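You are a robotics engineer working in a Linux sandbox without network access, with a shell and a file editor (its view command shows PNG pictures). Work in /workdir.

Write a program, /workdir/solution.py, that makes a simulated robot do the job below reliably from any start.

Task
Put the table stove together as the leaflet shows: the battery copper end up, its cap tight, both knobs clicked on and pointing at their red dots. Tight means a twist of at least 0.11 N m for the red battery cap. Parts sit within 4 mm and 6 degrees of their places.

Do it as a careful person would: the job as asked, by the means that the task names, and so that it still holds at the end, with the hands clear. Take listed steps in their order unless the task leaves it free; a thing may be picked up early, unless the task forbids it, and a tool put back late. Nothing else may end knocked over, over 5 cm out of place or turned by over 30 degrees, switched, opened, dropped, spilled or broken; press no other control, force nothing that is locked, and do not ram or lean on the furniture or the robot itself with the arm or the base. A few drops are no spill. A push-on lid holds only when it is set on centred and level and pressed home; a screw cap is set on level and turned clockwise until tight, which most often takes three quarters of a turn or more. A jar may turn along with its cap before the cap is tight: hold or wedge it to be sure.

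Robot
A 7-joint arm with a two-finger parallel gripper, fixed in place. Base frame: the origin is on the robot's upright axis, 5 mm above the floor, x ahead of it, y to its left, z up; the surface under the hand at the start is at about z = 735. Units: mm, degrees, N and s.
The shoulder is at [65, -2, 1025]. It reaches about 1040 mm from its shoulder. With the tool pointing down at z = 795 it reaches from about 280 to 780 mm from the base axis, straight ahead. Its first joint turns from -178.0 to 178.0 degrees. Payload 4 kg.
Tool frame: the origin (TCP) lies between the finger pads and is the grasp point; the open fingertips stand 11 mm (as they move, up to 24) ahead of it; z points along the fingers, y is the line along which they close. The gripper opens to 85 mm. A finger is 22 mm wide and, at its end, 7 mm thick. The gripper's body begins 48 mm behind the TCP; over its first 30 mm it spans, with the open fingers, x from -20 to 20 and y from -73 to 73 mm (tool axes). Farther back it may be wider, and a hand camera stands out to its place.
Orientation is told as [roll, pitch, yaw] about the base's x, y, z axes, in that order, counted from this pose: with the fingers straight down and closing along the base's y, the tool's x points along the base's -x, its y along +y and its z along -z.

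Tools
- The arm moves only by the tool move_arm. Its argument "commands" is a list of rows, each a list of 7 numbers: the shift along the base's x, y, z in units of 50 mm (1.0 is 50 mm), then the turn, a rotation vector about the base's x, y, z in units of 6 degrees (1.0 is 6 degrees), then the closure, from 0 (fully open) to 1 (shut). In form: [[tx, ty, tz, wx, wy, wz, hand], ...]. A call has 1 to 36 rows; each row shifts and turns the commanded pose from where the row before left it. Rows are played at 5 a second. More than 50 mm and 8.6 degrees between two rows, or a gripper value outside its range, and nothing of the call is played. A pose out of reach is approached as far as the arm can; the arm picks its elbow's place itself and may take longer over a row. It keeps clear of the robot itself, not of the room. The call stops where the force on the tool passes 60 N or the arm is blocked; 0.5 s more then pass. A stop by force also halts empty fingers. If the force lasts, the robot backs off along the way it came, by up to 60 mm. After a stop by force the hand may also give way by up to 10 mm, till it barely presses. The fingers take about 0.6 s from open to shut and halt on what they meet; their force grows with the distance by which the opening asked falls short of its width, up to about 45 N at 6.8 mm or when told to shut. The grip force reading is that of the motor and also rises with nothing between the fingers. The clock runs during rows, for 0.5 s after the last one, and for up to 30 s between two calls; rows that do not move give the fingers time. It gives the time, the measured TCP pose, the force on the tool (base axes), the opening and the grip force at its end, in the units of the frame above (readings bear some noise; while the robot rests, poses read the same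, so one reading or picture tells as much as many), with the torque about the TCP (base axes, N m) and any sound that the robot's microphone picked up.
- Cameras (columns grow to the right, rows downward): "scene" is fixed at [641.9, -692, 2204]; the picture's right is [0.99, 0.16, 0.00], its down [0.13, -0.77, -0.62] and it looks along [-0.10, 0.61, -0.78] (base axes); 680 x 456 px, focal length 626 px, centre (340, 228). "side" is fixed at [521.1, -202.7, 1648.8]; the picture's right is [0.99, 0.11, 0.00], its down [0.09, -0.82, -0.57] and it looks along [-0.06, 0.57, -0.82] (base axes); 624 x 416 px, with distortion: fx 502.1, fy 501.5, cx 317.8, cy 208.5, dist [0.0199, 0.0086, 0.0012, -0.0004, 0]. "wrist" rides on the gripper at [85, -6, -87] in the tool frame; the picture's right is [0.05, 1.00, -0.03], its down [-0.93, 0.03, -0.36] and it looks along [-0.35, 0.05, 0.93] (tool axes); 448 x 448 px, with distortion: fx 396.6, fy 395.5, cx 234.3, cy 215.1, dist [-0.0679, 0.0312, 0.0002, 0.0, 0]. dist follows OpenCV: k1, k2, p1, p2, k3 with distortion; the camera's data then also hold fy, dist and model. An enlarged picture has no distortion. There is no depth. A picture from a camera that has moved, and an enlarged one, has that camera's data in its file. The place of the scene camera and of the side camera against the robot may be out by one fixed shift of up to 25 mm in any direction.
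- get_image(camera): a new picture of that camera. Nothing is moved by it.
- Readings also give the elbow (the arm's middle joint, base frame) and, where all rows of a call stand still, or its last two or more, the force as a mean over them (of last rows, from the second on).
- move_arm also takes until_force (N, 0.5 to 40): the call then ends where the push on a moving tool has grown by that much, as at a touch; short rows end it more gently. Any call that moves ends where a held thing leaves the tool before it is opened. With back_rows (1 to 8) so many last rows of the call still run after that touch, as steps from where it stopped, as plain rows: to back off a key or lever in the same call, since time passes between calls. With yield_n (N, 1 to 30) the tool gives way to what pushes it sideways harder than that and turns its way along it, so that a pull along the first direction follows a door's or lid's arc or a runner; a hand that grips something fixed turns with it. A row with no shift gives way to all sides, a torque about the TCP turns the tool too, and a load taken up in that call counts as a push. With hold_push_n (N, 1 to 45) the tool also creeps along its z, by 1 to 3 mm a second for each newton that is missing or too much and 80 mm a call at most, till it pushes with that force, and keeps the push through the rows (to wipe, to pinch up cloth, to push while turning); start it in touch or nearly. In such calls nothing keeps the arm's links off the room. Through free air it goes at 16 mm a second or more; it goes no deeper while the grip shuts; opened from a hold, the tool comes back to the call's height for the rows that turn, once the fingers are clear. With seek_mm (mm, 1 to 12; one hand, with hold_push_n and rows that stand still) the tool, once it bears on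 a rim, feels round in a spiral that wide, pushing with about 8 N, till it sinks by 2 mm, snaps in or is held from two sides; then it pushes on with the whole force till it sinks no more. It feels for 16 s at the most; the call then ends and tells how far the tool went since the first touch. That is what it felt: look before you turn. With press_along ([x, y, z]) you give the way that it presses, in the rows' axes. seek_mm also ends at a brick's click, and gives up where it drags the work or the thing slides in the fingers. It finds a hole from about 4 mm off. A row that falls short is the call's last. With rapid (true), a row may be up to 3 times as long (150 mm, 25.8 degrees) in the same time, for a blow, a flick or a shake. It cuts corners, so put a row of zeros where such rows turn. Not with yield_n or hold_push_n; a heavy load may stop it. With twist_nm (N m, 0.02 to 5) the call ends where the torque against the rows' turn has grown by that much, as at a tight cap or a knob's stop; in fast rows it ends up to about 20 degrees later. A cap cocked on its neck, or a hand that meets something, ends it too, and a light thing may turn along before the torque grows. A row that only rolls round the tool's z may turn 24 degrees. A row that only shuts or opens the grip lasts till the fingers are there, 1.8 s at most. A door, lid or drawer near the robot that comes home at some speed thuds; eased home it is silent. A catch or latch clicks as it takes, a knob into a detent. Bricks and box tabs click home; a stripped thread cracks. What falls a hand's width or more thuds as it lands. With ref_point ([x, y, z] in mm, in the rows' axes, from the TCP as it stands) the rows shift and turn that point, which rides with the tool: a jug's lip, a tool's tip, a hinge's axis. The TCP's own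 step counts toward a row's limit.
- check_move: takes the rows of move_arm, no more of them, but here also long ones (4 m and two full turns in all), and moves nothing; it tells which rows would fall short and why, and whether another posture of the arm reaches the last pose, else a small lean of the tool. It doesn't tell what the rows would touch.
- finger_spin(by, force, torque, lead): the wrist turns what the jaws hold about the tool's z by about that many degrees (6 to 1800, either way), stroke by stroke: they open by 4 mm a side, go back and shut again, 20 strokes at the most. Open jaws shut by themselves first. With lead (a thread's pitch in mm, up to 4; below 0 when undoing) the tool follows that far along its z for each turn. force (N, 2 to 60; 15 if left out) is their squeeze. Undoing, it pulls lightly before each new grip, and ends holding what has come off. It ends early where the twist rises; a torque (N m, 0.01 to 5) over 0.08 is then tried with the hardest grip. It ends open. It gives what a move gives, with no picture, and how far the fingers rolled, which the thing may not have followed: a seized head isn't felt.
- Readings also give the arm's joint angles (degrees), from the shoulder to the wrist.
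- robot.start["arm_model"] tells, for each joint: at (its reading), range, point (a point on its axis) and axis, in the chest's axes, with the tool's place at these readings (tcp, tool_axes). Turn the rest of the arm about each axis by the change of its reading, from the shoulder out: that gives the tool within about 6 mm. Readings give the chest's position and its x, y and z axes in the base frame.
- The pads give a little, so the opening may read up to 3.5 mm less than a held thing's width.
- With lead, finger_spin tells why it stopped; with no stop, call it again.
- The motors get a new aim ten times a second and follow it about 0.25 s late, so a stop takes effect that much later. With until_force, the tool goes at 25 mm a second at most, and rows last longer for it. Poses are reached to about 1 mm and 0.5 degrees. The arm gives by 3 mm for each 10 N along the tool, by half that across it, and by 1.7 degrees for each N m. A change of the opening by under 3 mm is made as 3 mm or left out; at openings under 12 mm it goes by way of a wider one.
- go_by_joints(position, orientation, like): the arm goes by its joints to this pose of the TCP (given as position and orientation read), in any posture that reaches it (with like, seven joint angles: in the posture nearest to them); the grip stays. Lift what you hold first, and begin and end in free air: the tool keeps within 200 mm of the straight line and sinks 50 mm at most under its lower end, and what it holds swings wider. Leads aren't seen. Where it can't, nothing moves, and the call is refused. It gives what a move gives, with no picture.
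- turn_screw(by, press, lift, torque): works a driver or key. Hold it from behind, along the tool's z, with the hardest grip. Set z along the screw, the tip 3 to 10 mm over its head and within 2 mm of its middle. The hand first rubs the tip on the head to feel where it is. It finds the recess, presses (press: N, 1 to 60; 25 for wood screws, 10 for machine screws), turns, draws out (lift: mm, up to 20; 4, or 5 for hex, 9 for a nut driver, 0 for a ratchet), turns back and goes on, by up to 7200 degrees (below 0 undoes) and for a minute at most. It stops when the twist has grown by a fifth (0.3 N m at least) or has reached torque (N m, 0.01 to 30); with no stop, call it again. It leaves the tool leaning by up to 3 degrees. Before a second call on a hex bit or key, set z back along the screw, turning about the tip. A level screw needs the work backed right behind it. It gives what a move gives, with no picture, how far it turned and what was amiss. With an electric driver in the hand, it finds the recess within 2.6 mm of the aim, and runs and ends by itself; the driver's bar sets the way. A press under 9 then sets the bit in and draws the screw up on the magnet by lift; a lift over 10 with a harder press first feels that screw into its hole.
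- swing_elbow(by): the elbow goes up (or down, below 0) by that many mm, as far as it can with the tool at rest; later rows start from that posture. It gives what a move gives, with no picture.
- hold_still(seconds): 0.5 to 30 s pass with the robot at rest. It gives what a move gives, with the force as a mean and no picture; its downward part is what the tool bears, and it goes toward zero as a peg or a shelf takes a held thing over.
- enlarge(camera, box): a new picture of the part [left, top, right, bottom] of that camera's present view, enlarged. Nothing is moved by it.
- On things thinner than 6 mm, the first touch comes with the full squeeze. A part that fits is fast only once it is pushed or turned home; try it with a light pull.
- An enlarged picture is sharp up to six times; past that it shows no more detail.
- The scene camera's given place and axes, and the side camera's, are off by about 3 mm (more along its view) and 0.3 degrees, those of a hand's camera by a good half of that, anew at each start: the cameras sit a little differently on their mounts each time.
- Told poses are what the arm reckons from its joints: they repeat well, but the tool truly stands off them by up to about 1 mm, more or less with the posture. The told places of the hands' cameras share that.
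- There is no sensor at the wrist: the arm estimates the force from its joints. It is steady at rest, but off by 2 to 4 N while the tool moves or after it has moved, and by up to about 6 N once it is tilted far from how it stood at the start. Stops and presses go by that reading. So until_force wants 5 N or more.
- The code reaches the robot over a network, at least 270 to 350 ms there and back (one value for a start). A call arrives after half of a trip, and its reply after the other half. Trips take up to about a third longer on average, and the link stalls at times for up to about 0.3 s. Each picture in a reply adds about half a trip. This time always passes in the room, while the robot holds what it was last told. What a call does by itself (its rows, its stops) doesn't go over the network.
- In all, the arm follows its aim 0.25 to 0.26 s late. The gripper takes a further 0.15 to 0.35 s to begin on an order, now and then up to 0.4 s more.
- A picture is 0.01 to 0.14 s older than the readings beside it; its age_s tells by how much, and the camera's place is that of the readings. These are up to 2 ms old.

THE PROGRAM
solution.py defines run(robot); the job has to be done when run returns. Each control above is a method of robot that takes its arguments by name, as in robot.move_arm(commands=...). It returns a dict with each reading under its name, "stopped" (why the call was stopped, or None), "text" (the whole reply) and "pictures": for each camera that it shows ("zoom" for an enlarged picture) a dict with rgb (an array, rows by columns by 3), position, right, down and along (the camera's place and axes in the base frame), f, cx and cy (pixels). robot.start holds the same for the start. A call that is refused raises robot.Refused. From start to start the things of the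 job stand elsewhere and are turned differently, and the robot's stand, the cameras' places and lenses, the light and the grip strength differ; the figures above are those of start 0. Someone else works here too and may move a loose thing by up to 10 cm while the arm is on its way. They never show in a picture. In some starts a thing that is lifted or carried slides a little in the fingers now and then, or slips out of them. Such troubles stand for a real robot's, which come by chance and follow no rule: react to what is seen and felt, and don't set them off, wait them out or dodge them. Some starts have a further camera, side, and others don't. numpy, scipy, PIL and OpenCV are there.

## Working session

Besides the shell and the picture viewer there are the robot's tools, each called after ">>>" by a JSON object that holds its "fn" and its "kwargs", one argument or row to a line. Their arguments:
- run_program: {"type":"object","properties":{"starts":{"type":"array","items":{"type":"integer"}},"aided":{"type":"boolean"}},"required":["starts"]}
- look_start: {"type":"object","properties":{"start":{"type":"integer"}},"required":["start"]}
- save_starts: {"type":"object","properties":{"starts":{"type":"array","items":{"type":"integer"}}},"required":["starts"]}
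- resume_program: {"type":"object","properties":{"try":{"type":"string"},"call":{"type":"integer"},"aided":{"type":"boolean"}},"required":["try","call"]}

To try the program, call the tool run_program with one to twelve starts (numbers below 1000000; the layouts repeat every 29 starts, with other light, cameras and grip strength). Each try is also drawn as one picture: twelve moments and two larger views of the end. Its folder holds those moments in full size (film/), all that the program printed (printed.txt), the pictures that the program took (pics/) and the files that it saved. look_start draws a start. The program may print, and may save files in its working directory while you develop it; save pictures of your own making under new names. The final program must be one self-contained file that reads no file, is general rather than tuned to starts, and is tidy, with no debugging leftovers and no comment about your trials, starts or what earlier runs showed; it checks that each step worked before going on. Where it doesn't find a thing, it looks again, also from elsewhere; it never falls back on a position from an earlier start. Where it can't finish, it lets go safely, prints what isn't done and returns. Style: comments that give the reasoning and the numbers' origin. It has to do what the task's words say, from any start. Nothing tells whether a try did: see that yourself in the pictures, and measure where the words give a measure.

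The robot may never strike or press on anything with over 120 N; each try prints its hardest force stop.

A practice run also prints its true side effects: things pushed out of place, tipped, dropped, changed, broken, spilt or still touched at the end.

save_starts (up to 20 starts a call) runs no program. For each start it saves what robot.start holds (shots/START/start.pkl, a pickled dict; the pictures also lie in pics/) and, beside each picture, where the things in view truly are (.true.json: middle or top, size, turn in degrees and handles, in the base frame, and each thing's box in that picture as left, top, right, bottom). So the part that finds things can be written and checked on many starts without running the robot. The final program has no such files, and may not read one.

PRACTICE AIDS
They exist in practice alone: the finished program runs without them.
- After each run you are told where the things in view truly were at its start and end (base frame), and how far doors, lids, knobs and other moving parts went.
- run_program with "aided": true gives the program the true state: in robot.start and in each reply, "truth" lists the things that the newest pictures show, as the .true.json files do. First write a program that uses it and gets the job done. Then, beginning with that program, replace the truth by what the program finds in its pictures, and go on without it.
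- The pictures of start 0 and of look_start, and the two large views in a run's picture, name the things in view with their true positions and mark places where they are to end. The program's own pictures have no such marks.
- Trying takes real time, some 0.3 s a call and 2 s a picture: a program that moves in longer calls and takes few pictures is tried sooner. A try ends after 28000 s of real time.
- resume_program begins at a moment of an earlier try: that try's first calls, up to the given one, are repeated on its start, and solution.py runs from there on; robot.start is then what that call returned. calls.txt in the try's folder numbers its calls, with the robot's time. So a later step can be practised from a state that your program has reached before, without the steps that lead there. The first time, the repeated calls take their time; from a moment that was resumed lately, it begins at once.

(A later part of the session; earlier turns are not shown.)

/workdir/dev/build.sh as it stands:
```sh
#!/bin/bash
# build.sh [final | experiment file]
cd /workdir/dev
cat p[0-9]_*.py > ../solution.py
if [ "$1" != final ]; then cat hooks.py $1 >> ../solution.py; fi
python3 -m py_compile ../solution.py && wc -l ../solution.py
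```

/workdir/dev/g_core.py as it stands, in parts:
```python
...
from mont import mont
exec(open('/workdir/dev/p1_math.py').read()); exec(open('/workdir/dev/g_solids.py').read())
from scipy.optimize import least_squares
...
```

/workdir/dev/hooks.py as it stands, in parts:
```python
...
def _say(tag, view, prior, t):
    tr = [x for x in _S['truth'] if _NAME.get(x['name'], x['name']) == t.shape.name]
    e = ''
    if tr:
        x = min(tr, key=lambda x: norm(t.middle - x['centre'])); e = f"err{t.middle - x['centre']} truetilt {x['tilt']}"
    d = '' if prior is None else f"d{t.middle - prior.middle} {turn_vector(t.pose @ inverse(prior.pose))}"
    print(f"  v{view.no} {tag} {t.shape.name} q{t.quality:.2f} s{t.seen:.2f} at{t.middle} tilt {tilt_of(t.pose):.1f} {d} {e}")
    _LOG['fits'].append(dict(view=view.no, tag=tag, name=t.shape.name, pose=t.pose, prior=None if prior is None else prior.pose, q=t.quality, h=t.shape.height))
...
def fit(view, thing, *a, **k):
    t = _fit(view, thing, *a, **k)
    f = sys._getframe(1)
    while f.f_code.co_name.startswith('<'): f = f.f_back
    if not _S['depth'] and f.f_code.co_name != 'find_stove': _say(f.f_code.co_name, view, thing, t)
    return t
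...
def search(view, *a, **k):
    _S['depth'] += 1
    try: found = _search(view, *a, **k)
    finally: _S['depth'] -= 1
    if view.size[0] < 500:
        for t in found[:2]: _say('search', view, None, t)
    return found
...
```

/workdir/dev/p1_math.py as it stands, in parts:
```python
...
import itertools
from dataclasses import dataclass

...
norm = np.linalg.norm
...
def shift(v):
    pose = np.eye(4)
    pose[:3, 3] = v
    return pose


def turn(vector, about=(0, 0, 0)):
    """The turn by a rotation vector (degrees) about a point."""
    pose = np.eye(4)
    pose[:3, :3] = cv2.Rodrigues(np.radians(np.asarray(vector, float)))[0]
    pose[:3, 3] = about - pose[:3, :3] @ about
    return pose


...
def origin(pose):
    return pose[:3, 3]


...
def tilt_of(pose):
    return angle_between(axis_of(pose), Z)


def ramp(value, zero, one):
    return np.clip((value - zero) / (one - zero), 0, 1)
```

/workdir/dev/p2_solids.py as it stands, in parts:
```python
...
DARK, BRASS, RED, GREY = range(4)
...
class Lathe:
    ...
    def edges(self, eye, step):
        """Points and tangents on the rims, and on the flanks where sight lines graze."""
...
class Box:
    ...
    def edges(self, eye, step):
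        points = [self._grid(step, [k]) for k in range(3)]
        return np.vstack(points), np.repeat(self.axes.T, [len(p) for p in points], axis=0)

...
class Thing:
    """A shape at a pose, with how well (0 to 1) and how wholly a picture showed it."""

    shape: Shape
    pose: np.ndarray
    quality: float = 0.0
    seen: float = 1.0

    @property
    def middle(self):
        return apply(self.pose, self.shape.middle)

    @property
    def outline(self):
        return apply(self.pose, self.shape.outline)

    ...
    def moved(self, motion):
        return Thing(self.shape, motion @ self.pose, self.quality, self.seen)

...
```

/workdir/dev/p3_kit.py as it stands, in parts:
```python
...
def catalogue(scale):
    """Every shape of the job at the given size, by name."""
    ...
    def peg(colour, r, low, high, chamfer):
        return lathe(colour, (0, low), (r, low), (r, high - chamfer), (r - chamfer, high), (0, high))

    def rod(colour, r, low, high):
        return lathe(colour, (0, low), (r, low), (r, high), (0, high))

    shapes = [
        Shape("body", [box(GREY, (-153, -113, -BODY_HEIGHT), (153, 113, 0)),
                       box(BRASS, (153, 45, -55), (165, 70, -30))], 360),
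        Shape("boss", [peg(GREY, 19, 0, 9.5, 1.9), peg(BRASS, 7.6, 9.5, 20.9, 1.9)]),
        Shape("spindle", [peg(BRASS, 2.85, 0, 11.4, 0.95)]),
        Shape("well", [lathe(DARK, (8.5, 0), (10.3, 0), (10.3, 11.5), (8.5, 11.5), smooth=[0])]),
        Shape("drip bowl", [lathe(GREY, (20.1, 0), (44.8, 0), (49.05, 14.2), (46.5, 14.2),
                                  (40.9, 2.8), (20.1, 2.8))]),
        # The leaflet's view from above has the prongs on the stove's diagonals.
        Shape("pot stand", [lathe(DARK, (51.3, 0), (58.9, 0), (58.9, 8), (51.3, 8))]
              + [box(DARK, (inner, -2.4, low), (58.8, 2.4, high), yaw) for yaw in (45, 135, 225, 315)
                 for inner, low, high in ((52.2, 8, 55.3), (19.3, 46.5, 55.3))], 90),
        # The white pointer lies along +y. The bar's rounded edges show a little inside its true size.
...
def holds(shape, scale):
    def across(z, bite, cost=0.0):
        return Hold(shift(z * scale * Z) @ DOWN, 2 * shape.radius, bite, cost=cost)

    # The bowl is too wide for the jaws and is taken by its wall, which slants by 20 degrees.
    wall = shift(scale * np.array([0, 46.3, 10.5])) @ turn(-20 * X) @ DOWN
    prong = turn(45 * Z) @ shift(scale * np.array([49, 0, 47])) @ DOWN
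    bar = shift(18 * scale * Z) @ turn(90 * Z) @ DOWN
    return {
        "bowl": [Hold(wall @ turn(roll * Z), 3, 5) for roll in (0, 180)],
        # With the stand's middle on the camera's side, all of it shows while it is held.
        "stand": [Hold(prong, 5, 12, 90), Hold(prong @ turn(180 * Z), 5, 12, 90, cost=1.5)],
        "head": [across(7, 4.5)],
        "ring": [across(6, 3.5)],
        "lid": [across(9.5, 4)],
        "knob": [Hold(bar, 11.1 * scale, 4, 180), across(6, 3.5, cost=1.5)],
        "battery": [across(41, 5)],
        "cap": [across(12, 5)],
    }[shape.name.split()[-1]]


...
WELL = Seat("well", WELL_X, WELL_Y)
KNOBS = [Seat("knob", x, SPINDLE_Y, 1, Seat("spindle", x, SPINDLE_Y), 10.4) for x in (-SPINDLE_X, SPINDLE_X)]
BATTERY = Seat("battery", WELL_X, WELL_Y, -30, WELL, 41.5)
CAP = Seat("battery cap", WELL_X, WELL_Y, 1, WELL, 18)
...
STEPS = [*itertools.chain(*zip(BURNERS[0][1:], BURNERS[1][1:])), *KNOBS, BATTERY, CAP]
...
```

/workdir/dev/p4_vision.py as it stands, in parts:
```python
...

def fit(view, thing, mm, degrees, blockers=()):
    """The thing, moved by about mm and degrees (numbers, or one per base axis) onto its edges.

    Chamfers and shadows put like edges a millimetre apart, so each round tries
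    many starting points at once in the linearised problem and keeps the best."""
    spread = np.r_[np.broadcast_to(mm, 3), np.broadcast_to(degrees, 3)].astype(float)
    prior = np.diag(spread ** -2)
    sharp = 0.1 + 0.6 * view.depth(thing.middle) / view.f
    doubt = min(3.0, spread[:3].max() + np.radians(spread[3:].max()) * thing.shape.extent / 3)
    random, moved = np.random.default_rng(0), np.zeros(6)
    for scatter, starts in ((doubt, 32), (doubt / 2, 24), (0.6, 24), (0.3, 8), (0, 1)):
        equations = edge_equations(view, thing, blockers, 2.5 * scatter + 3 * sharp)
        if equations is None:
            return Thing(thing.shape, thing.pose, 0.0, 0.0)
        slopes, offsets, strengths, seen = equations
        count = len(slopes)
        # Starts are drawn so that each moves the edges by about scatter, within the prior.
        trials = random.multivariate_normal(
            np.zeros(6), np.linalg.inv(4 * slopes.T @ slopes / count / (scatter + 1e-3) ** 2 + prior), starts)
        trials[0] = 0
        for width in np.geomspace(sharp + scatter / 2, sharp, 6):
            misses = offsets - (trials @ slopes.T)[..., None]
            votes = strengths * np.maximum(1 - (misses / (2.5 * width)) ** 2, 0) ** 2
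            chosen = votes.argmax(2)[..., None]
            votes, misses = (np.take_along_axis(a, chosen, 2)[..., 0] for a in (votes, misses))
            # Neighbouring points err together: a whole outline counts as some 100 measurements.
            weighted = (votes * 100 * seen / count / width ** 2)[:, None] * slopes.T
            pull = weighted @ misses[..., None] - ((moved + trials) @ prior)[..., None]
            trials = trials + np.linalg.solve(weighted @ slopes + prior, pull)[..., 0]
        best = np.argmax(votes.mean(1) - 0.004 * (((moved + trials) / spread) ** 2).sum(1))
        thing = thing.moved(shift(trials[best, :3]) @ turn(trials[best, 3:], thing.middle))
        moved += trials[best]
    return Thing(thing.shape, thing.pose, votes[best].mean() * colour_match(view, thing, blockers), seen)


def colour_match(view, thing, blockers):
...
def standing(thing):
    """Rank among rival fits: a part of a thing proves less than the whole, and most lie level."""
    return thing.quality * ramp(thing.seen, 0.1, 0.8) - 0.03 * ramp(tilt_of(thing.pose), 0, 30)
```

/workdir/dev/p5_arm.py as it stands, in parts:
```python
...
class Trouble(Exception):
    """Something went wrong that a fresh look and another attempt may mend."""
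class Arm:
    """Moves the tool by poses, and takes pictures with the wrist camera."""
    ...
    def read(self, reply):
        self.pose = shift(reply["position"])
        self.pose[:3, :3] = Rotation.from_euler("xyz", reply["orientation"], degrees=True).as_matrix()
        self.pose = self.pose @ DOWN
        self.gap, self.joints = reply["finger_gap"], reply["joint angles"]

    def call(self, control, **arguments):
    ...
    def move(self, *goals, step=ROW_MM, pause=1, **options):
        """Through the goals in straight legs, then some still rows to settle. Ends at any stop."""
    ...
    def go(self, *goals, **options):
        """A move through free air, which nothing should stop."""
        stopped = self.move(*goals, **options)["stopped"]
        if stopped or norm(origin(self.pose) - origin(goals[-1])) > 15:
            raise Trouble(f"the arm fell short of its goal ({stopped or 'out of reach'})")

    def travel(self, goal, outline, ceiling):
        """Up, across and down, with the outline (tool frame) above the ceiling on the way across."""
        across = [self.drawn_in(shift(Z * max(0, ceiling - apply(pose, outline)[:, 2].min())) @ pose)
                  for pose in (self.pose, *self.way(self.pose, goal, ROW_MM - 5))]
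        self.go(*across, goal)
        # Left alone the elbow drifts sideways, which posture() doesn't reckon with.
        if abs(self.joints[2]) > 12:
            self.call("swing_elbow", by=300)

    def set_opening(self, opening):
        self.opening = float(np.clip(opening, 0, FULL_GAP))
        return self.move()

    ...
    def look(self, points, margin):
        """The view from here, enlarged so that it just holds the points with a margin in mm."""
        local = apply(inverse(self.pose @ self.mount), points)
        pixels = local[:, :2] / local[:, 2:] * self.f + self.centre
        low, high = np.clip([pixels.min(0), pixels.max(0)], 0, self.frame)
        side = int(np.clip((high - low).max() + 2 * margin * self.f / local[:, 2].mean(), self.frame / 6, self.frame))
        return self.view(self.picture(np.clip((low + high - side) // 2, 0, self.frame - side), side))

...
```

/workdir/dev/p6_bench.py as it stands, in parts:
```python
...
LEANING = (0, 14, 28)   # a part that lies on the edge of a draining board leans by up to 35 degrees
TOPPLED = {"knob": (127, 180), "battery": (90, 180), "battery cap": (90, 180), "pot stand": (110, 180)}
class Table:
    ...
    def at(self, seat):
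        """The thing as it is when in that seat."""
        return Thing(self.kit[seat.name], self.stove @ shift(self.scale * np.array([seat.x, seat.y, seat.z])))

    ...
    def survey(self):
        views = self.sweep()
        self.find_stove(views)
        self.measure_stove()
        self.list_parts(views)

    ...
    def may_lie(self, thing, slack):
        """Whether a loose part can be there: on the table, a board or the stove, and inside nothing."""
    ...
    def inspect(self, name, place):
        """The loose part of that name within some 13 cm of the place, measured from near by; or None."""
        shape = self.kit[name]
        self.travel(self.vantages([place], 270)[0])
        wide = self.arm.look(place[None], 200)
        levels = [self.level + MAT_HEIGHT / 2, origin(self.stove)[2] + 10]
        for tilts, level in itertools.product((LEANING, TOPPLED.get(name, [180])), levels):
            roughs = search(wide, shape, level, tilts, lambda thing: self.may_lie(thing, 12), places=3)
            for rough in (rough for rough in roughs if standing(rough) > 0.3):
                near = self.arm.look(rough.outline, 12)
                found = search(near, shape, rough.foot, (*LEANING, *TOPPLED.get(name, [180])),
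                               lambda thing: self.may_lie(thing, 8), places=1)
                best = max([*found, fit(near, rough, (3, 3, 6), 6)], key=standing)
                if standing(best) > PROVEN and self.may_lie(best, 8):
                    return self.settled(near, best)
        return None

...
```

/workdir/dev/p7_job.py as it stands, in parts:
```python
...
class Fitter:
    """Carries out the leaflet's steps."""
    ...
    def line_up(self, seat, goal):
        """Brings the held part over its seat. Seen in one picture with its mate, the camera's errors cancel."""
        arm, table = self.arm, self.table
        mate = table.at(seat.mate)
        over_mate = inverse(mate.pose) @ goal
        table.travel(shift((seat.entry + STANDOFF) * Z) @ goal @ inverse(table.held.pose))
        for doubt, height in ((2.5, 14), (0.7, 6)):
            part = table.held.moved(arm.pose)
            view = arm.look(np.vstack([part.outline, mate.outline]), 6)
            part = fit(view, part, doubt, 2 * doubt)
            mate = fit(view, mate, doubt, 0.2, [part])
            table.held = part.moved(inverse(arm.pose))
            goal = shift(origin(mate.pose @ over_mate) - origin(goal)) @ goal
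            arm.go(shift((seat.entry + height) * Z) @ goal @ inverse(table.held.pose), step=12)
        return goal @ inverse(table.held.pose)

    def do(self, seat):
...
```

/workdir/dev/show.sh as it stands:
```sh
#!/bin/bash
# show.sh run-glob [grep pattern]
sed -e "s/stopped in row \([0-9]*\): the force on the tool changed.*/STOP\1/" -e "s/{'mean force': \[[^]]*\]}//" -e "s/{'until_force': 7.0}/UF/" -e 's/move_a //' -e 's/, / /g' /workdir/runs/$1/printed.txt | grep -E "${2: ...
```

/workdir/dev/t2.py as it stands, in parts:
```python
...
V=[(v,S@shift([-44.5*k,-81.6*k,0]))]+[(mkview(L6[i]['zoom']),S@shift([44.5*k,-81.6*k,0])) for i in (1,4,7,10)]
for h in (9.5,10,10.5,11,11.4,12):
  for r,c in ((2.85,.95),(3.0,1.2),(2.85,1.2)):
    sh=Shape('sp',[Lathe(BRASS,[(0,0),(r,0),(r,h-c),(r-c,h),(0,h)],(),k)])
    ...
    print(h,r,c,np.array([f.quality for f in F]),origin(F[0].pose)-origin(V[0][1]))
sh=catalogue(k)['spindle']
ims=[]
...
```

View /tmp/ov.png

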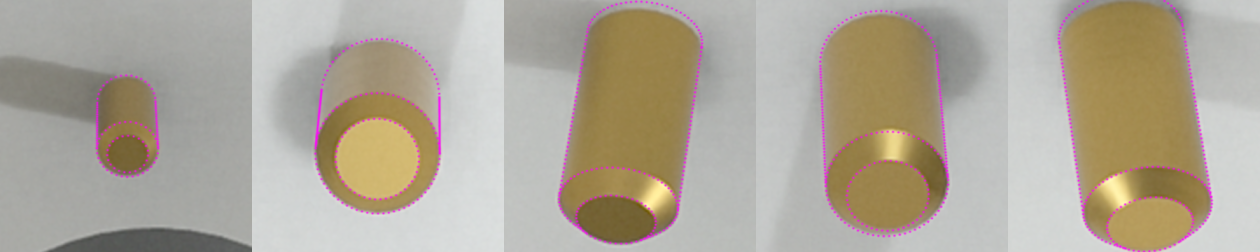

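```bash
cd /workdir/dev && export OMP_NUM_THREADS=1 OPENBLAS_NUM_THREADS=1; python3 - <<'E'
s=open('p2_solids.py').read()
s=s.replace('''    """A shape at a pose, with how well (0 to 1) and how wholly a picture showed it."""''','''    """A shape at a pose, and what a picture had to say about that (all from 0 to 1)."""''')
s=s.replace('''    quality: float = 0.0
    seen: float = 1.0
''','''    quality: float = 0.0    # how well its edges matched
    seen: float = 1.0       # how much of it was in view
    coloured: float = 1.0   # how well its colours matched
''').replace("self.quality, self.seen)","self.quality, self.seen, self.coloured)")
open('p2_solids.py','w').write(s)
s=open('p4_vision.py').read()
s=s.replace("votes[best].mean() * colour_match(view, thing, blockers), seen)","votes[best].mean(), seen, colour_match(view, thing, blockers))")
s=s.replace("return thing.quality * ramp(thing.seen","return thing.quality * thing.coloured * ramp(thing.seen")
open('p4_vision.py','w').write(s)
s=open('hooks.py').read()
s=s.replace("s{t.seen:.2f} at","s{t.seen:.2f} c{t.coloured:.1f} at")
open('hooks.py','w').write(s)
s=open('p5_arm.py').read()
s=s.replace('''        stopped = self.move(*goals, **options)["stopped"]
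        if stopped or norm(origin(self.pose) - origin(goals[-1])) > 15:
            raise Trouble(f"the arm fell short of its goal ({stopped or 'out of reach'})")
''','''        # After a press the commanded pose lies deeper than the tool, so the next move ends short.
        for legs in (goals, goals[-1:]):
            if stopped := self.move(*legs, **options)["stopped"]:
                raise Trouble(f"the arm {stopped}")
            if norm(origin(self.pose) - origin(goals[-1])) < 8:
                return
        raise Trouble("the arm can't reach its goal")
''').replace("abs(self.joints[2]) > 12","abs(self.joints[2]) > 30")
open('p5_arm.py','w').write(s)
s=open('p7_job.py').read()
s=s.replace("mate = fit(view, mate, doubt, 0.2, [part])","mate = fit(view, mate, (doubt, doubt, 0.4), 0.2, [part])")
open('p7_job.py','w').write(s)
s=open('t2.py').read()
s=s[:s.index("sh=catalogue(k)")].replace("(9.5,10,10.5,11,11.4,12)","(10.4,10.7,11,11.3)").replace("((2.85,.95),(3.0,1.2),(2.85,1.2))","((2.8,.95),(2.75,.95),(2.7,.95),(2.65,.9))")
open('t2.py','w').write(s)
E
python3 t2.py
cat > e1.py <<'E'
def experiment(robot):
    f = Fitter(robot); arm, table = f.arm, f.table
    table.survey()
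    for seat in STEPS[10:]: f.do(seat)
    print(arm.call('hold_still', seconds=0.5)['text'])
    arm.look(table.at(CAP).outline, 20)
E
sed -i 's/Seat("knob", x, SPINDLE_Y, 1, Seat("spindle", x, SPINDLE_Y), 10.4)/Seat("knob", x, SPINDLE_Y, 0, Seat("spindle", x, SPINDLE_Y), 10.9)/; s/peg(BRASS, 2.85, 0, 11.4, 0.95)/peg(BRASS, 2.77, 0, 10.9, 0.95)/' p3_kit.py; ./build.sh e1.py
```

```text
10.4 2.8 0.95 [0.84 0.89 0.75 0.78 0.75] [-0.36  0.22  0.11]
10.4 2.75 0.95 [0.82 0.83 0.7  0.75 0.71] [-0.31  0.28  0.2 ]
10.4 2.7 0.95 [0.76 0.72 0.59 0.66 0.49] [-0.26  0.35  0.28]
10.4 2.65 0.9 [0.71 0.68 0.49 0.61 0.44] [-0.21  0.41  0.31]
10.7 2.8 0.95 [0.86 0.91 0.84 0.84 0.84] [-0.31  0.28  0.06]
10.7 2.75 0.95 [0.84 0.84 0.78 0.79 0.8 ] [-0.26  0.34  0.15]
10.7 2.7 0.95 [0.79 0.75 0.7  0.72 0.7 ] [-0.21  0.41  0.24]
10.7 2.65 0.9 [0.74 0.69 0.59 0.66 0.6 ] [-0.16  0.47  0.3 ]
11 2.8 0.95 [0.86 0.92 0.89 0.86 0.88] [-0.27  0.34  0.01]
11 2.75 0.95 [0.84 0.86 0.85 0.83 0.85] [-0.22  0.4   0.1 ]
11 2.7 0.95 [0.79 0.77 0.76 0.76 0.76] [-0.17  0.46  0.2 ]
11 2.65 0.9 [0.74 0.68 0.66 0.67 0.66] [-0.13  0.51  0.27]
11.3 2.8 0.95 [0.84 0.92 0.87 0.86 0.84] [-0.23  0.39 -0.04]
11.3 2.75 0.95 [0.83 0.87 0.81 0.82 0.8 ] [-0.17  0.45  0.05]
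11.3 2.7 0.95 [0.79 0.78 0.76 0.76 0.74] [-0.13  0.52  0.15]
11.3 2.65 0.9 [0.75 0.71 0.66 0.69 0.65] [-0.09  0.57  0.22]
1250 ../solution.py
```

>>> {"fn": "run_program", "kwargs": {
  "starts": [0],
  "aided": true
}}

```text
start 0: the program ran to its end; ended at 105 s after 54 calls; force stops 0; side effects: none; picture: runs/008_start0/film.png
truly, at the start (base frame, mm): table stove middle [391.0, 444.0, 775.0], turned -42.0 degrees; drip bowl middle [2.0, 669.0, 751.0], turned -124.0 degrees; large burner head middle [321.0, 735.0, 744.0], turned -135.0 degrees; large flame ring middle [219.0, 573.0, 750.0], turned -161.0 degrees; large burner lid middle [115.0, 548.0, 751.0], turned -47.0 degrees; iron pot stand middle [171.0, 742.0, 772.0], turned 111.0 degrees; drip bowl middle [699.0, 192.0, 751.0], turned -109.0 degrees; small burner head middle [654.0, 443.0, 749.0], turned 157.0 degrees; small flame ring middle [581.0, 329.0, 750.0], turned 68.0 degrees; small burner lid middle [564.0, 246.0, 751.0], turned -76.0 degrees; iron pot stand middle [793.0, 336.0, 769.0], turned -44.0 degrees; battery middle [496.0, 167.0, 768.0], turned -118.0 degrees; stove knob middle [156.0, 425.0, 747.0], turned 130.0 degrees; stove knob middle [447.0, 203.0, 756.0], turned -161.0 degrees; red battery cap middle [609.0, 101.0, 755.0], turned 139.0 degrees; green draining board middle [136.0, 631.0, 739.0], turned -45.0 degrees
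truly, at the end (base frame, mm): table stove middle [391.0, 444.0, 775.0], turned -42.0 degrees; drip bowl middle [2.0, 669.0, 751.0], turned -124.0 degrees; large burner head middle [321.0, 735.0, 744.0], turned -135.0 degrees; large flame ring middle [219.0, 573.0, 750.0], turned -161.0 degrees; large burner lid middle [115.0, 548.0, 751.0], turned -47.0 degrees; iron pot stand middle [171.0, 742.0, 772.0], turned 111.0 degrees; drip bowl middle [699.0, 192.0, 751.0], turned -109.0 degrees; small burner head middle [654.0, 443.0, 749.0], turned 157.0 degrees; small flame ring middle [581.0, 329.0, 750.0], turned 68.0 degrees; small burner lid middle [564.0, 246.0, 751.0], turned -76.0 degrees; iron pot stand middle [793.0, 336.0, 769.0], turned -44.0 degrees; battery middle [496.0, 167.0, 768.0], turned -118.0 degrees; stove knob middle [303.0, 414.0, 807.0], turned -44.0 degrees; stove knob middle [447.0, 203.0, 756.0], turned -161.0 degrees; red battery cap middle [609.0, 101.0, 755.0], turned 139.0 degrees; grey draining board middle [636.0, 235.0, 739.0], turned -41.0 degrees
]  {'mean force': [-3.21, -1.99, 10.81]}
left [0.2 0.3 1.9]
   #45 88.5 move_a n6 {'hold_push_n': 20} p[302.1, 413.2, 833.4] o[0.2, 0.3, -133.6] F[-4.5, -4.3, 19.8] T[-0.32, -0.14, -0.01] g11.8/44.4 j[10 46 -7]  {'mean force': [-4.42, -4.07, 18.86]}
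left [0.2 0.3 1.8]
   #46 90.6 move_a n6 {'hold_push_n': 30} p[301.9, 412.6, 832.1] o[0.2, 0.3, -133.6] F[-5.6, -7.3, 28.9] T[-0.36, -0.06, -0.01] g11.8/44.8 j[ 9 46 -7]  {'mean force': [-5.7, -6.93, 28.0], 'heard': 'snap'}
left [ 0.  -0.3  0.5]
   #47 92.7 move_a n6 {'hold_push_n': 45} p[301.8, 412.5, 832.0] o[0.1, 0.7, -133.7] F[-8.4, -12.0, 44.7] T[-0.34, -0.12, -0.01] g11.8/45.1 j[ 9 45 -7]  {'mean force': [-8.51, -11.37, 42.81]}
left [-0.1 -0.4  0.4]
   #48 94.9 move_a n1  p[301.8, 412.4, 831.9] o[0.1, 0.7, -133.7] F[-1.9, -0.3, 0.1] T[-0.06, -0.24, -0.04] g23.2/0.1 j[ 9 45 -7]  {'mean force': [-1.94, -0.37, 0.38]}
   #49 96.2 move_a n2  p[302.4, 413.2, 854.4] o[0.1, 0.2, -133.6] F[-1.8, -1.3, -0.3] T[0.12, -0.26, -0.09] g23.2/0.0 j[ 9 49 -7]  
   #50 97.5 move_a n2  p[300.6, 412.1, 876.3] o[0.3, 0.9, -133.6] F[-0.9, 0.1, 0.6] T[-0.08, -0.15, -0.1] g23.2/0.0 j[10 51 -8]  
  v12 do knob q0.87 s1.00 c1.0 at[301.4 412.6 806.7] tilt 0.6 d[-0.3 -0.   1. ] [-0.5  0.2 -1.6] err[-1.6 -1.4 -0.3] truetilt 0
seated [-0.4 -0.1  1. ] 0.5687295682037481
> do knob #51
   #52 101.0 move_a n10  p[451.9, 210.1, 917.3] o[-0.2, 0.0, -165.1] F[-1.3, 2.5, -1.5] T[-0.39, -0.1, 0.01] g23.2/0.1 j[21 57 -3]  {'mean force': [-1.05, 1.83, -1.23]}
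  v13 search knob q0.65 s1.00 c1.0 at[444.9 202.  755.2] tilt 1.9  err[-2.1 -1.  -0.8] truetilt 0
  v13 search knob q0.27 s0.31 c1.0 at[276.8 112.5 750.2] tilt 4.2  err[-170.2  -90.5   -5.8] truetilt 0
  v14 search knob q0.81 s1.00 c1.0 at[445.2 202.4 741.1] tilt 179.5  err[ -1.8  -0.6 -14.9] truetilt 0
  v14 inspect knob q0.78 s1.00 c1.0 at[445.3 202.5 755.8] tilt 0.4 d[0.4 0.5 0.6] [-1.7 -0.5  0.3] err[-1.7 -0.5 -0.2] truetilt 0
> plan  #54
  plan 0.1s None
Traceback (most recent call last):
  File "solution.py", line 1240, in run
    globals().get('experiment', _run)(robot)
    ~~~~~~~~~~~~~~~~~~~~~~~~~~~~~~~~~^^^^^^^
  File "solution.py", line 1248, in experiment
    for seat in STEPS[10:]: f.do(seat)
                            ~~~~^^^^^^
  File "solution.py", line 1228, in g
    r = f(self, *a, **k)
  File "solution.py", line 1149, in do
    grip, goal = self.plan(part, seat)
    ^^^^^^^^^^
TypeError: cannot unpack non-iterable NoneType object













 END calls 54 t 101.0 cpu 19
```

```bash
cd /workdir && dev/show.sh 008_start0 | sed 's/ T\[[^]]*\]//' | sed -n '/> plan/,/#45/p' | head -20; grep -h "^   #" runs/007_start0/printed.txt | sed -n '85,125p' | sed -e 's/ F\[.*j\[/ j[/' -e 's/{.mean.*//' | cut -c1-110
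```

```text
> plan  #30
  plan 0.1s ('cost 0.00' 'width 11.2' 'lean pick 0 drop 0' array([ 0.   0.  38.4]))
   #31 59.8 n20  p[156.8 424.4 817.4] o[-0.1 0.2 40.1] F[-0.2 1.1 -0.2] g23.6/0.0 j[-45  49 107]  
   #32 62.1 swing_ n0 {'by': 300} p[156.4 424.3 817.2] o[0.0 0.2 40.0] F[0.6 -0.1 0.8] g23.6/0.0 j[ -8  39 136]  {'out of reach approached as far as t
  v9 pick knob q0.85 s1.00 c1.0 at[157.1 424.9 746.1] tilt 0.2 d[1.8 1.8 0.3] [ 0.2 -0.1  0.1] err[ 1.1 -0.1 -0.9] truetilt 0
   #34 65.7 n3 UF p[157.4 424.4 771.9] o[-0.1 0.2 40.0] F[-0.1 0.4 0.5] g23.6/0.1 j[ -8  33 135]  
   #35 67.2 n1  p[157.5 424.5 772.1] o[-0.1 0.2 40.0] F[0.0 0.4 0.5] g11.8/44.7 j[ -8  33 135]  
   #36 68.7 n3  p[157.1 425.1 791.9] o[0.0 0.2 40.0] F[-1.1 -1.0 -0.6] g11.8/44.7 j[ -9  36 135]  
   #37 74.7 n26  p[302.6 411.2 888.1] o[0.2 -0.4 -131.9] F[-3.3 -0.5 -0.7] g11.8/44.6 j[37 59 10]  
   #38 76.8 swing_ n0 {'by': 300} p[302.8 411.9 888.4] o[-0.1 -0.2 -132.4] F[-2.4 0.8 0.8] g11.8/44.6 j[10 55 -6]  {'out of reach approached as far as
  v10 line_up knob q0.75 s0.75 c1.0 at[302.1 411.4 861.6] tilt 1.1 d[-0.6 -0.5 -0.7] [0.2 0.8 1.7] err[-0.9 -1.6 -1.4] truetilt 0
  v10 line_up spindle q0.85 s1.00 c0.6 at[301.7 412.7 799. ] tilt 0.0 d[0.  0.1 0.1] [ 0.  0. -0.] 
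   #40 79.1 n4  p[301.1 412.8 856.7] o[1.0 0.3 -133.6] F[-1.3 0.1 -0.7] g11.8/44.5 j[11 50 -8]  
  v11 line_up knob q0.74 s0.75 c1.0 at[301.  412.4 830.9] tilt 0.4 d[0.1 0.3 1. ] [-0.2 -0.  -0.2] err[-1.  -0.6 -1.1] truetilt 1
  v11 line_up spindle q0.00 s0.00 c1.0 at[301.7 412.7 799. ] tilt 0.0 d[0. 0. 0.] [0. 0. 0.] 
   #42 80.9 n2  p[302.4 413.0 849.2] o[0.6 0.7 -133.6] F[-2.3 -1.4 0.2] g11.8/44.2 j[10 48 -7]  
   #43 84.2 n12 UF p[302.0 413.1 833.6] o[0.3 0.3 -133.6] F[-1.8 0.6 1.2] g11.8/44.7 j[10 46 -7] STOP12
left [0.1 0.2 2. ]
   #44 86.3 n6 {'hold_push_n': 12} p[302.1 413.2 833.5] o[0.2 0.3 -133.6] F[-3.4 -2.3 12.3] g11.8/45.1 j[10 46 -7]  
left [0.2 0.3 1.9]
   #143 253.3 move_a n3  p[113.7, 546.7, 790.0] o[-0.2, 0.1, -74.3] j[-6 49 17]  
   #144 256.4 move_a n11  p[354.4, 513.9, 898.2] o[0.3, 0.0, -87.0] j[-5 69 30]  
   #146 258.9 move_a n4  p[355.7, 514.2, 868.5] o[-0.1, -0.4, -87.0] j[-4 66 31]  
   #148 260.9 move_a n2  p[355.6, 514.2, 859.6] o[-0.1, -0.4, -87.0] j[-4 64 31]  
   #149 264.1 move_a n10 {'until_force': 7.0} p[355.9, 514.5, 848.5] o[-0.2, -0.4, -87.3] j[-4 63 30] stopped 
   #150 265.6 move_a n1  p[355.9, 514.6, 848.5] o[-0.2, -0.4, -87.3] j[-4 63 30]  
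   #151 267.1 move_a n3  p[355.9, 515.0, 893.7] o[-0.1, -0.4, -87.3] j[-4 69 31]  
   #153 271.1 move_a n12  p[563.0, 256.9, 918.5] o[-0.1, -0.1, -119.7] j[ 4 68 36]  
   #156 275.8 move_a n7  p[562.4, 243.9, 815.6] o[0.0, -0.1, -121.3] j[ 4 54 35]  
   #158 279.4 move_a n3 {'until_force': 7.0} p[563.7, 246.2, 771.6] o[0.0, -0.1, -121.3] j[ 3 48 35]  
   #159 281.4 move_a n1  p[563.8, 246.3, 772.0] o[0.1, 0.0, -121.3] j[ 3 48 35]  
   #160 282.9 move_a n3  p[563.6, 246.2, 791.3] o[0.1, 0.0, -121.3] j[ 3 50 35]  
   #161 285.9 move_a n10  p[464.2, 415.0, 901.6] o[-0.1, 0.1, -102.1] j[-1 68 32]  
   #163 288.2 move_a n4  p[466.7, 415.0, 870.3] o[0.3, -0.8, -102.1] j[ 0 64 31]  
   #165 290.2 move_a n2  p[466.1, 415.3, 862.6] o[0.3, -0.9, -102.1] j[-1 63 31]  
   #166 293.1 move_a n10 {'until_force': 7.0} p[466.6, 415.6, 850.7] o[0.8, -0.7, -102.1] j[ 0 61 31] stopped 
   #167 294.6 move_a n1  p[466.6, 415.6, 850.6] o[0.8, -0.7, -102.1] j[ 0 61 31]  
   #168 296.1 move_a n3  p[466.3, 416.8, 896.1] o[0.8, -0.6, -102.1] j[-1 67 31]  
   #170 300.6 move_a n14  p[154.0, 703.6, 929.0] o[9.2, 11.8, -58.9] j[-12  63  33]  
   #173 308.5 move_a n11  p[151.2, 694.7, 847.9] o[0.3, -0.1, -114.2] j[ -1  85 -17]  
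   #175 312.1 move_a n3 {'until_force': 7.0} p[150.2, 695.4, 802.6] o[-0.1, -0.1, -114.0] j[ -1  79 -17]  
   #176 313.7 move_a n1  p[150.2, 695.4, 803.1] o[0.0, -0.1, -114.1] j[ -1  79 -17]  
   #177 315.2 move_a n3  p[150.0, 695.0, 822.2] o[0.0, -0.4, -114.0] j[ -1  82 -17]  
   #178 318.8 move_a n13  p[304.8, 512.1, 912.4] o[-0.2, 0.4, -177.0] j[ 12  68 -56]  
   #179 319.9 swing_ n0 {'by': 300} p[304.5, 512.3, 912.0] o[-0.2, 0.4, -177.0] j[ 12  68 -55]  {'out of reach
   #181 322.4 move_a n4  p[304.1, 512.5, 880.2] o[-0.2, 0.4, -177.0] j[ 12  63 -55]  
   #183 324.3 move_a n2  p[304.0, 512.9, 873.1] o[-0.6, 0.1, -177.5] j[ 12  62 -55]  
   #184 328.1 move_a n14 {'until_force': 7.0} p[303.5, 513.0, 852.6] o[-0.3, 0.1, -177.5] j[ 11  59 -55] stopp
   #185 329.8 move_a n1  p[303.6, 513.2, 852.8] o[-0.4, 0.0, -177.5] j[ 11  59 -55]  
   #186 331.4 move_a n3  p[303.6, 512.5, 898.1] o[-0.4, 0.1, -177.5] j[ 12  65 -56]  
   #188 336.2 move_a n16  p[763.2, 312.2, 927.1] o[-13.9, 5.2, 134.4] j[ 20  78 -64]  
   #189 337.4 swing_ n0 {'by': 300} p[763.1, 312.4, 927.1] o[-13.9, 5.3, 134.4] j[ 20  78 -64]  {'out of reach
   #192 343.8 move_a n10  p[736.3, 342.2, 847.5] o[4.5, 12.9, -178.0] j[ 19  77 -26]  
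   #193 345.0 swing_ n0 {'by': 300} p[736.4, 342.2, 847.9] o[4.5, 12.9, -178.0] j[ 19  77 -26]  {'out of reach
   #195 348.6 move_a n3 {'until_force': 7.0} p[743.2, 339.0, 803.1] o[5.9, 13.8, -177.7] j[ 19  72 -27]  
   #196 350.1 move_a n1  p[743.2, 339.2, 803.6] o[5.8, 13.9, -177.8] j[ 19  71 -27]  
   #197 351.5 move_a n3  p[742.2, 339.9, 823.2] o[6.0, 13.7, -177.7] j[ 19  74 -27]  
   #198 355.3 move_a n14  p[415.6, 411.4, 912.7] o[0.1, 18.2, -176.9] j[ 26  45 -51]  
   #199 356.9 swing_ n0 {'by': 300} p[415.8, 411.5, 912.8] o[0.1, 18.2, -176.9] j[ 15  45 -58]  {'out of reach
   #201 359.5 move_a n4  p[412.6, 412.1, 879.6] o[-0.5, 19.0, -177.5] j[ 16  39 -60]  
   #203 361.5 move_a n2  p[413.9, 411.7, 871.7] o[-0.6, 19.0, -177.5] j[ 16  38 -60]  
```

```bash
cd /workdir/dev && cat > ed.py <<'E'
def rep(f,*pairs):
    s=open('/workdir/dev/'+f).read()
    for a,b in zip(pairs[::2],pairs[1::2]):
        assert s.count(a)==1,(f,s.count(a),a)
        s=s.replace(a,b)
    open('/workdir/dev/'+f,'w').write(s)
E
python3 - <<'E'
from ed import rep
rep('p2_solids.py','''    coloured: float = 1.0   # how well its colours matched
''','''    coloured: float = 1.0   # how well its colours matched
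    points: int = 0         # how many edge points were compared
''',"Thing(self.shape, motion @ self.pose, self.quality, self.seen, self.coloured)","replace(self, pose=motion @ self.pose)"," (all from 0 to 1)","")
rep('p1_math.py','import dataclass','import dataclass, replace')
rep('p3_kit.py','peg(BRASS, 2.77, 0, 10.9, 0.95)','peg(BRASS, 2.85, 0, 11, 0.95)')
rep('p4_vision.py','def fit(view, thing, mm, degrees, blockers=()):','def fit(view, thing, mm, degrees, blockers=(), frame=np.eye(4)):',
'or one per base axis)','or one per axis of the frame)',
'''    prior = np.diag(spread ** -2)
''','''    axes = np.kron(np.eye(2), frame[:3, :3])
    prior = axes @ np.diag(spread ** -2) @ axes.T
''',
"(((moved + trials) / spread) ** 2).sum(1))","(((moved + trials) @ axes / spread) ** 2).sum(1))",
"colour_match(view, thing, blockers))","colour_match(view, thing, blockers), count)",
'''        trials = random.multivariate_normal(
            np.zeros(6), np.linalg.inv(4 * slopes.T @ slopes / count / (scatter + 1e-3) ** 2 + prior), starts)
''','''        stiffness = np.linalg.cholesky(4 * slopes.T @ slopes / count / (scatter + 1e-3) ** 2 + prior)
        trials = random.standard_normal((starts, 6)) @ np.linalg.inv(stiffness)
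''',
'''ramp(tilt_of(thing.pose), 0, 30)
''','''ramp(tilt_of(thing.pose), 0, 30)


def explained(thing):
    """Rank among attitudes of one thing. A plain face fits a detailed one too, but explains fewer of its edges."""
    return thing.points * (standing(thing) - 0.4)
''')
rep('p6_bench.py','''                found = search(near, shape, rough.foot, (*LEANING, *TOPPLED.get(name, [180])),
                               lambda thing: self.may_lie(thing, 8), places=1)
                best = max([*found, fit(near, rough, (3, 3, 6), 6)], key=standing)
''','''                found = [thing for tilts in (LEANING, TOPPLED.get(name, [180]))
                         for thing in search(near, shape, rough.foot, tilts, lambda thing: self.may_lie(thing, 8), places=1)]
                best = max([*found, fit(near, rough, (3, 3, 6), 6)], key=explained)
''')
rep('p7_job.py','fit(view, part, doubt, 2 * doubt)','fit(view, part, (doubt, 1.5, doubt), (0.1, 2 * doubt, 0.1), frame=arm.pose)')
rep('p3_kit.py','turn(-20 * X)','turn(-22.5 * X)','slants by 20 degrees','slants by 22.5 degrees')
E
cat > e1.py <<'E'
def experiment(robot):
    f = Fitter(robot); arm, table = f.arm, f.table
    table.survey()
    for seat in STEPS[11:]: f.do(seat)
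    arm.look(table.at(CAP).outline, 20)
E
sed -i "s/print('\\\\n' \* 12, f\"END/print(' ' * 2200 + '\\\\n', f\"END/" hooks.py; tail -1 hooks.py; ./build.sh e1.py
```

```text
    print(' ' * 2200 + '\n', f"END calls {_S['n']} t {_S['t']} cpu {time.process_time():.0f}")
1256 ../solution.py
```

>>> {"fn": "run_program", "kwargs": {
  "starts": [0],
  "aided": true
}}

```text
start 0: the program ran to its end; ended at 152 s after 81 calls; force stops 0; side effects: stove battery cap is still touched; picture: runs/009_start0/film.png
truly, at the start (base frame, mm): table stove middle [391.0, 444.0, 775.0], turned -42.0 degrees; drip bowl middle [2.0, 669.0, 751.0], turned -124.0 degrees; large burner head middle [321.0, 735.0, 744.0], turned -135.0 degrees; large flame ring middle [219.0, 573.0, 750.0], turned -161.0 degrees; large burner lid middle [115.0, 548.0, 751.0], turned -47.0 degrees; iron pot stand middle [171.0, 742.0, 772.0], turned 111.0 degrees; drip bowl middle [699.0, 192.0, 751.0], turned -109.0 degrees; small burner head middle [654.0, 443.0, 749.0], turned 157.0 degrees; small flame ring middle [581.0, 329.0, 750.0], turned 68.0 degrees; small burner lid middle [564.0, 246.0, 751.0], turned -76.0 degrees; iron pot stand middle [793.0, 336.0, 769.0], turned -44.0 degrees; battery middle [496.0, 167.0, 768.0], turned -118.0 degrees; stove knob middle [156.0, 425.0, 747.0], turned 130.0 degrees; stove knob middle [447.0, 203.0, 756.0], turned -161.0 degrees; red battery cap middle [609.0, 101.0, 755.0], turned 139.0 degrees; green draining board middle [136.0, 631.0, 739.0], turned -45.0 degrees
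truly, at the end (base frame, mm): table stove middle [391.0, 444.0, 775.0], turned -42.0 degrees; drip bowl middle [2.0, 669.0, 751.0], turned -124.0 degrees; large burner head middle [321.0, 735.0, 744.0], turned -135.0 degrees; large flame ring middle [219.0, 573.0, 750.0], turned -161.0 degrees; large burner lid middle [115.0, 548.0, 751.0], turned -47.0 degrees; iron pot stand middle [171.0, 742.0, 772.0], turned 111.0 degrees; drip bowl middle [699.0, 192.0, 751.0], turned -109.0 degrees; small burner head middle [654.0, 443.0, 749.0], turned 157.0 degrees; small flame ring middle [581.0, 329.0, 750.0], turned 68.0 degrees; small burner lid middle [564.0, 246.0, 751.0], turned -76.0 degrees; iron pot stand middle [793.0, 336.0, 769.0], turned -44.0 degrees; battery middle [431.0, 309.0, 789.0], turned -102.0 degrees; stove knob middle [156.0, 425.0, 747.0], turned 130.0 degrees; stove knob middle [369.0, 353.0, 807.0], turned -42.0 degrees; red battery cap middle [430.0, 309.0, 812.0], turned 157.0 degrees; grey draining board middle [636.0, 235.0, 739.0], turned -41.0 degrees
h as was asked; the commanded pose now lies on the row's line, as far along as the tool got {'stopped in row 13': "the force on the tool changed by as much as was asked; the commanded pose now lies on the row's line, as far along as the tool got"}
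left [-0.   0.3  6.6]
                                                                                                                                                                                                                                                                                                                                                                                                                                                                                                                                                                                                                                                                                                                                                                                                                                                                                                                                                                                                                                                                                                                                                                                                                                                                                                                                                                                                                                                                                                                                                                                                                                                                                                                                                                                                                                                                                                                                                                                                                                                                                                                                                                                                                                                                                        
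 END calls 81 t 151.2 cpu 21
```

```bash
cd /workdir && dev/show.sh 009_start0 | sed -n '/> do battery/,$p' | grep -v -e search -e '^ *$' | cut -c1-160
```

```text
> do battery #49
   #50 96.5 n9  p[499.8 167.5 920.0] o[0.0 0.0 -164.7] F[-1.8 -0.9 1.5] T[0.09 -0.21 -0.07] g23.2/0.1 j[ 7 59 -2]  
  v14 inspect battery q0.92 s1.00 c1.0 at[494.5 166.7 768.8] tilt 0.5 d[2.1 0.9 5.6] [-0.1  0.3 -0. ] err[-1.5 -0.3  0.8] truetilt 0
> plan  #52
  plan 1.5s ('cost 0.00' 'width 13.3' 'lean pick 0 drop 0' array([-0.  -0.  60.5]))
   #53 101.5 n5  p[493.9 166.9 849.0] o[0.0 0.1 -165.2] F[0.1 1.5 1.8] T[-0.24 0.04 0.05] g26.2/0.0 j[ 6 47 -2]  
  v15 pick battery q0.92 s1.00 c1.0 at[494.4 166.9 768.1] tilt 0.5 d[0.3 0.4 0.6] [-0.2  0.4 -0. ] err[-1.6 -0.1  0.1] truetilt 0
   #55 105.1 n3 UF p[493.8 166.7 803.6] o[0.0 0.1 -165.2] F[-0.6 -0.5 -0.7] T[0.02 -0.03 -0.04] g26.2/0.1 j[ 6 40 -1]  
   #56 106.6 n1  p[493.9 166.8 803.9] o[0.0 0.1 -165.2] F[-0.6 -0.5 -0.6] T[0.05 -0.04 -0.03] g12.9/44.7 j[ 6 40 -1]  
   #57 108.1 n3  p[494.1 166.9 823.7] o[0.0 0.2 -165.2] F[-1.9 1.2 -1.1] T[-0.13 -0.3 -0.05] g12.9/44.6 j[ 6 43 -1]  
   #58 110.9 n9  p[428.3 307.6 911.1] o[-0.1 0.0 -146.9] F[-1.8 -1.1 0.4] T[0.1 -0.25 -0.1] g12.9/44.6 j[ 2 58 -6]  
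  v16 line_up battery q0.71 s0.83 c0.8 at[428.3 308.2 875.1] tilt 0.9 d[0.1 0.6 0.4] [-0.6  0.7  0. ] err[-1.7 -0.8 -0.9] truetilt 0
  v16 line_up well q0.75 s1.00 c1.0 at[428.6 308.6 799.1] tilt 0.0 d[-0.2  0.5 -0.3] [-0.  0. -0.] 
   #60 113.4 n4  p[428.3 308.3 878.5] o[-0.3 0.9 -147.0] F[-0.8 -1.6 0.1] T[0.15 -0.12 0.06] g12.9/44.9 j[ 2 52 -6]  
  v17 line_up battery q0.74 s0.83 c0.6 at[428.7 308.7 842.2] tilt 0.1 d[-0.  -0.6 -0.3] [-0.  -0.2 -0. ] err[-1.3 -0.3 -0.8] truetilt 1
  v17 line_up well q0.71 s0.81 c1.0 at[428.6 308.6 799. ] tilt 0.0 d[-0.  -0.1 -0.1] [-0.  0.  0.] 
   #62 115.4 n2  p[428.7 308.1 870.8] o[-0.3 0.9 -147.5] F[-1.5 -0.3 -0.2] T[0.02 -0.31 -0.03] g12.9/44.7 j[ 2 50 -6]  
   #63 121.6 n32 UF p[428.4 308.3 829.7] o[0.0 0.4 -147.0] F[-0.3 0.9 -0.3] T[-0.13 -0.01 -0.01] g12.9/45.1 j[ 1 45 -6] STOP26
left [0.2 0.1 6.1]
   #64 123.1 n1  p[428.4 308.3 829.7] o[0.0 0.4 -147.0] F[-0.3 1.0 -0.7] T[-0.15 -0.01 0.0] g25.5/0.0 j[ 1 45 -6]  
   #65 124.7 n3  p[427.7 308.3 875.3] o[0.0 0.5 -147.0] F[0.1 -0.8 0.7] T[0.13 -0.03 -0.08] g25.5/0.1 j[ 1 52 -6]  
  v18 do battery q0.45 s1.00 c1.0 at[428.1 307.  788.6] tilt 5.3 d[-0.7 -1.2  1. ] [-4.2  3.3 -0. ] err[-2.9 -2.  -0.4] truetilt 0
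seated [-2.1 -3.   1.1] 5.321266147773646
> do battery cap #66
   #67 128.4 n11  p[617.4 106.0 919.9] o[-0.3 -0.1 180.0] F[-1.8 0.5 0.9] T[-0.13 -0.27 -0.09] g25.5/0.1 j[10 69 -5]  
  v20 inspect battery cap q0.82 s1.00 c1.0 at[607.5 101.4 754.2] tilt 0.6 d[0.5 0.1 0.9] [ 0.  -0.1  0. ] err[-1.5  0.4 -0.8] truetilt 0
> plan  #69
  plan 0.4s ('cost 0.00' 'width 29.3' 'lean pick 0 drop 0' array([-0.   0.  30.9]))
   #70 132.9 n6  p[606.7 101.6 819.6] o[0.2 0.0 180.0] F[-0.9 0.7 0.9] T[-0.09 -0.27 0.0] g41.4/0.1 j[ 9 54 -4]  
  v21 pick battery cap q0.85 s1.00 c1.0 at[607.9 101.4 754.1] tilt 0.6 d[0.5 0.  0.2] [-0.2  0.6  0. ] err[-1.1  0.4 -0.9] truetilt 0
   #72 136.5 n3 UF p[607.9 101.4 773.8] o[0.2 0.0 -180.0] F[0.5 2.3 1.1] T[-0.41 0.08 0.0] g41.4/0.1 j[ 9 48 -4]  
   #73 138.7 n1  p[608.1 101.4 774.3] o[0.2 0.1 -180.0] F[0.6 2.3 1.2] T[-0.43 0.09 0.01] g29.3/44.2 j[ 9 48 -4]  
   #74 140.2 n3  p[607.4 101.2 794.2] o[0.2 0.1 -180.0] F[-1.2 0.5 -0.4] T[-0.09 -0.15 -0.06] g29.3/44.6 j[ 9 51 -4]  
   #75 143.5 n12  p[429.6 308.5 888.1] o[0.0 -0.1 -162.5] F[-0.7 -0.8 -2.0] T[0.01 -0.13 -0.16] g29.3/44.9 j[  6  55 -19]  
  v22 line_up battery cap q0.73 s0.90 c0.8 at[428.7 308.6 867.8] tilt 0.7 d[-0.9  0.2  0.1] [-0.2  0.5 -0. ] err[-1.3 -0.4 -1.2] truetilt 0
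  v22 line_up well q0.69 s1.00 c0.7 at[428.6 308.7 798.7] tilt 0.0 d[-0.2  0.5 -0.7] [ 0. -0.  0.] 
   #77 145.8 n4  p[429.3 308.5 857.2] o[0.1 0.5 -162.0] F[-1.3 0.8 0.7] T[-0.13 -0.12 0.12] g29.3/44.6 j[  5  49 -19]  
  v23 line_up battery cap q0.73 s0.90 c0.9 at[429.2 308.9 837.2] tilt 0.1 d[0.6 0.2 0.3] [ 0. -0.  0.] err[-0.8 -0.1 -0.8] truetilt 0
  v23 line_up well q0.70 s0.67 c1.0 at[428.6 308.8 798.8] tilt 0.1 d[-0.   0.1  0.1] [ 0.  -0.1 -0. ] 
   #79 147.8 n2  p[428.4 308.2 848.6] o[-0.3 1.0 -162.0] F[-3.1 1.2 0.5] T[-0.13 -0.33 -0.05] g29.3/44.7 j[  5  47 -18]  
   #80 151.2 n20 UF p[428.7 308.7 831.1] o[0.2 0.3 -162.0] F[-2.6 2.8 1.4] T[-0.38 -0.36 0.04] g29.3/45.1 j[  5  46 -19] STOP13
left [-0.   0.3  6.6]
 END calls 81 t 151.2 cpu 21
```

```bash
cd /workdir/dev && cat > e2.py <<'E'
def experiment(robot):
    robot.start.update(arm_model=dict(point=[[60.0, 0.0, -128.4], [65.1, -1.6, 0.0], [92.9, 65.1, 197.7], [108.5, 135.6, 395.4], [160.9, 323.8, 322.3], [190.4, 418.5, 285.1], [190.2, 418.5, 117.7]], tcp=[190.2, 418.4, -24.4]))
    robot.start['pictures'] = robot.get_image(camera='wrist')['pictures']
    arm = Arm(robot); arm.opening = 0
    for stroke in range(8):
        for k in range(2):
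            r = arm.move(arm.pose @ turn(40 * Z), twist_nm=0.2, pause=2)
            if r['stopped']: break
        if r['stopped']: break
        arm.set_opening(41); arm.move(arm.pose @ turn(-80 * Z))
        c = Thing(catalogue(1.005)['battery cap'], shift([428.6, 308.7, 799]))
        fit(arm.look(c.outline, 8), c, 3, 3)
        arm.set_opening(0)
    print(r['text'])
    arm.move(pause=3)
    r = arm.move(arm.pose @ turn(20 * Z), twist_nm=0.2, pause=2)
    arm.set_opening(41); arm.move(arm.pose @ shift(-45 * Z))
E
./build.sh e2.py
```

```text
1268 ../solution.py
```

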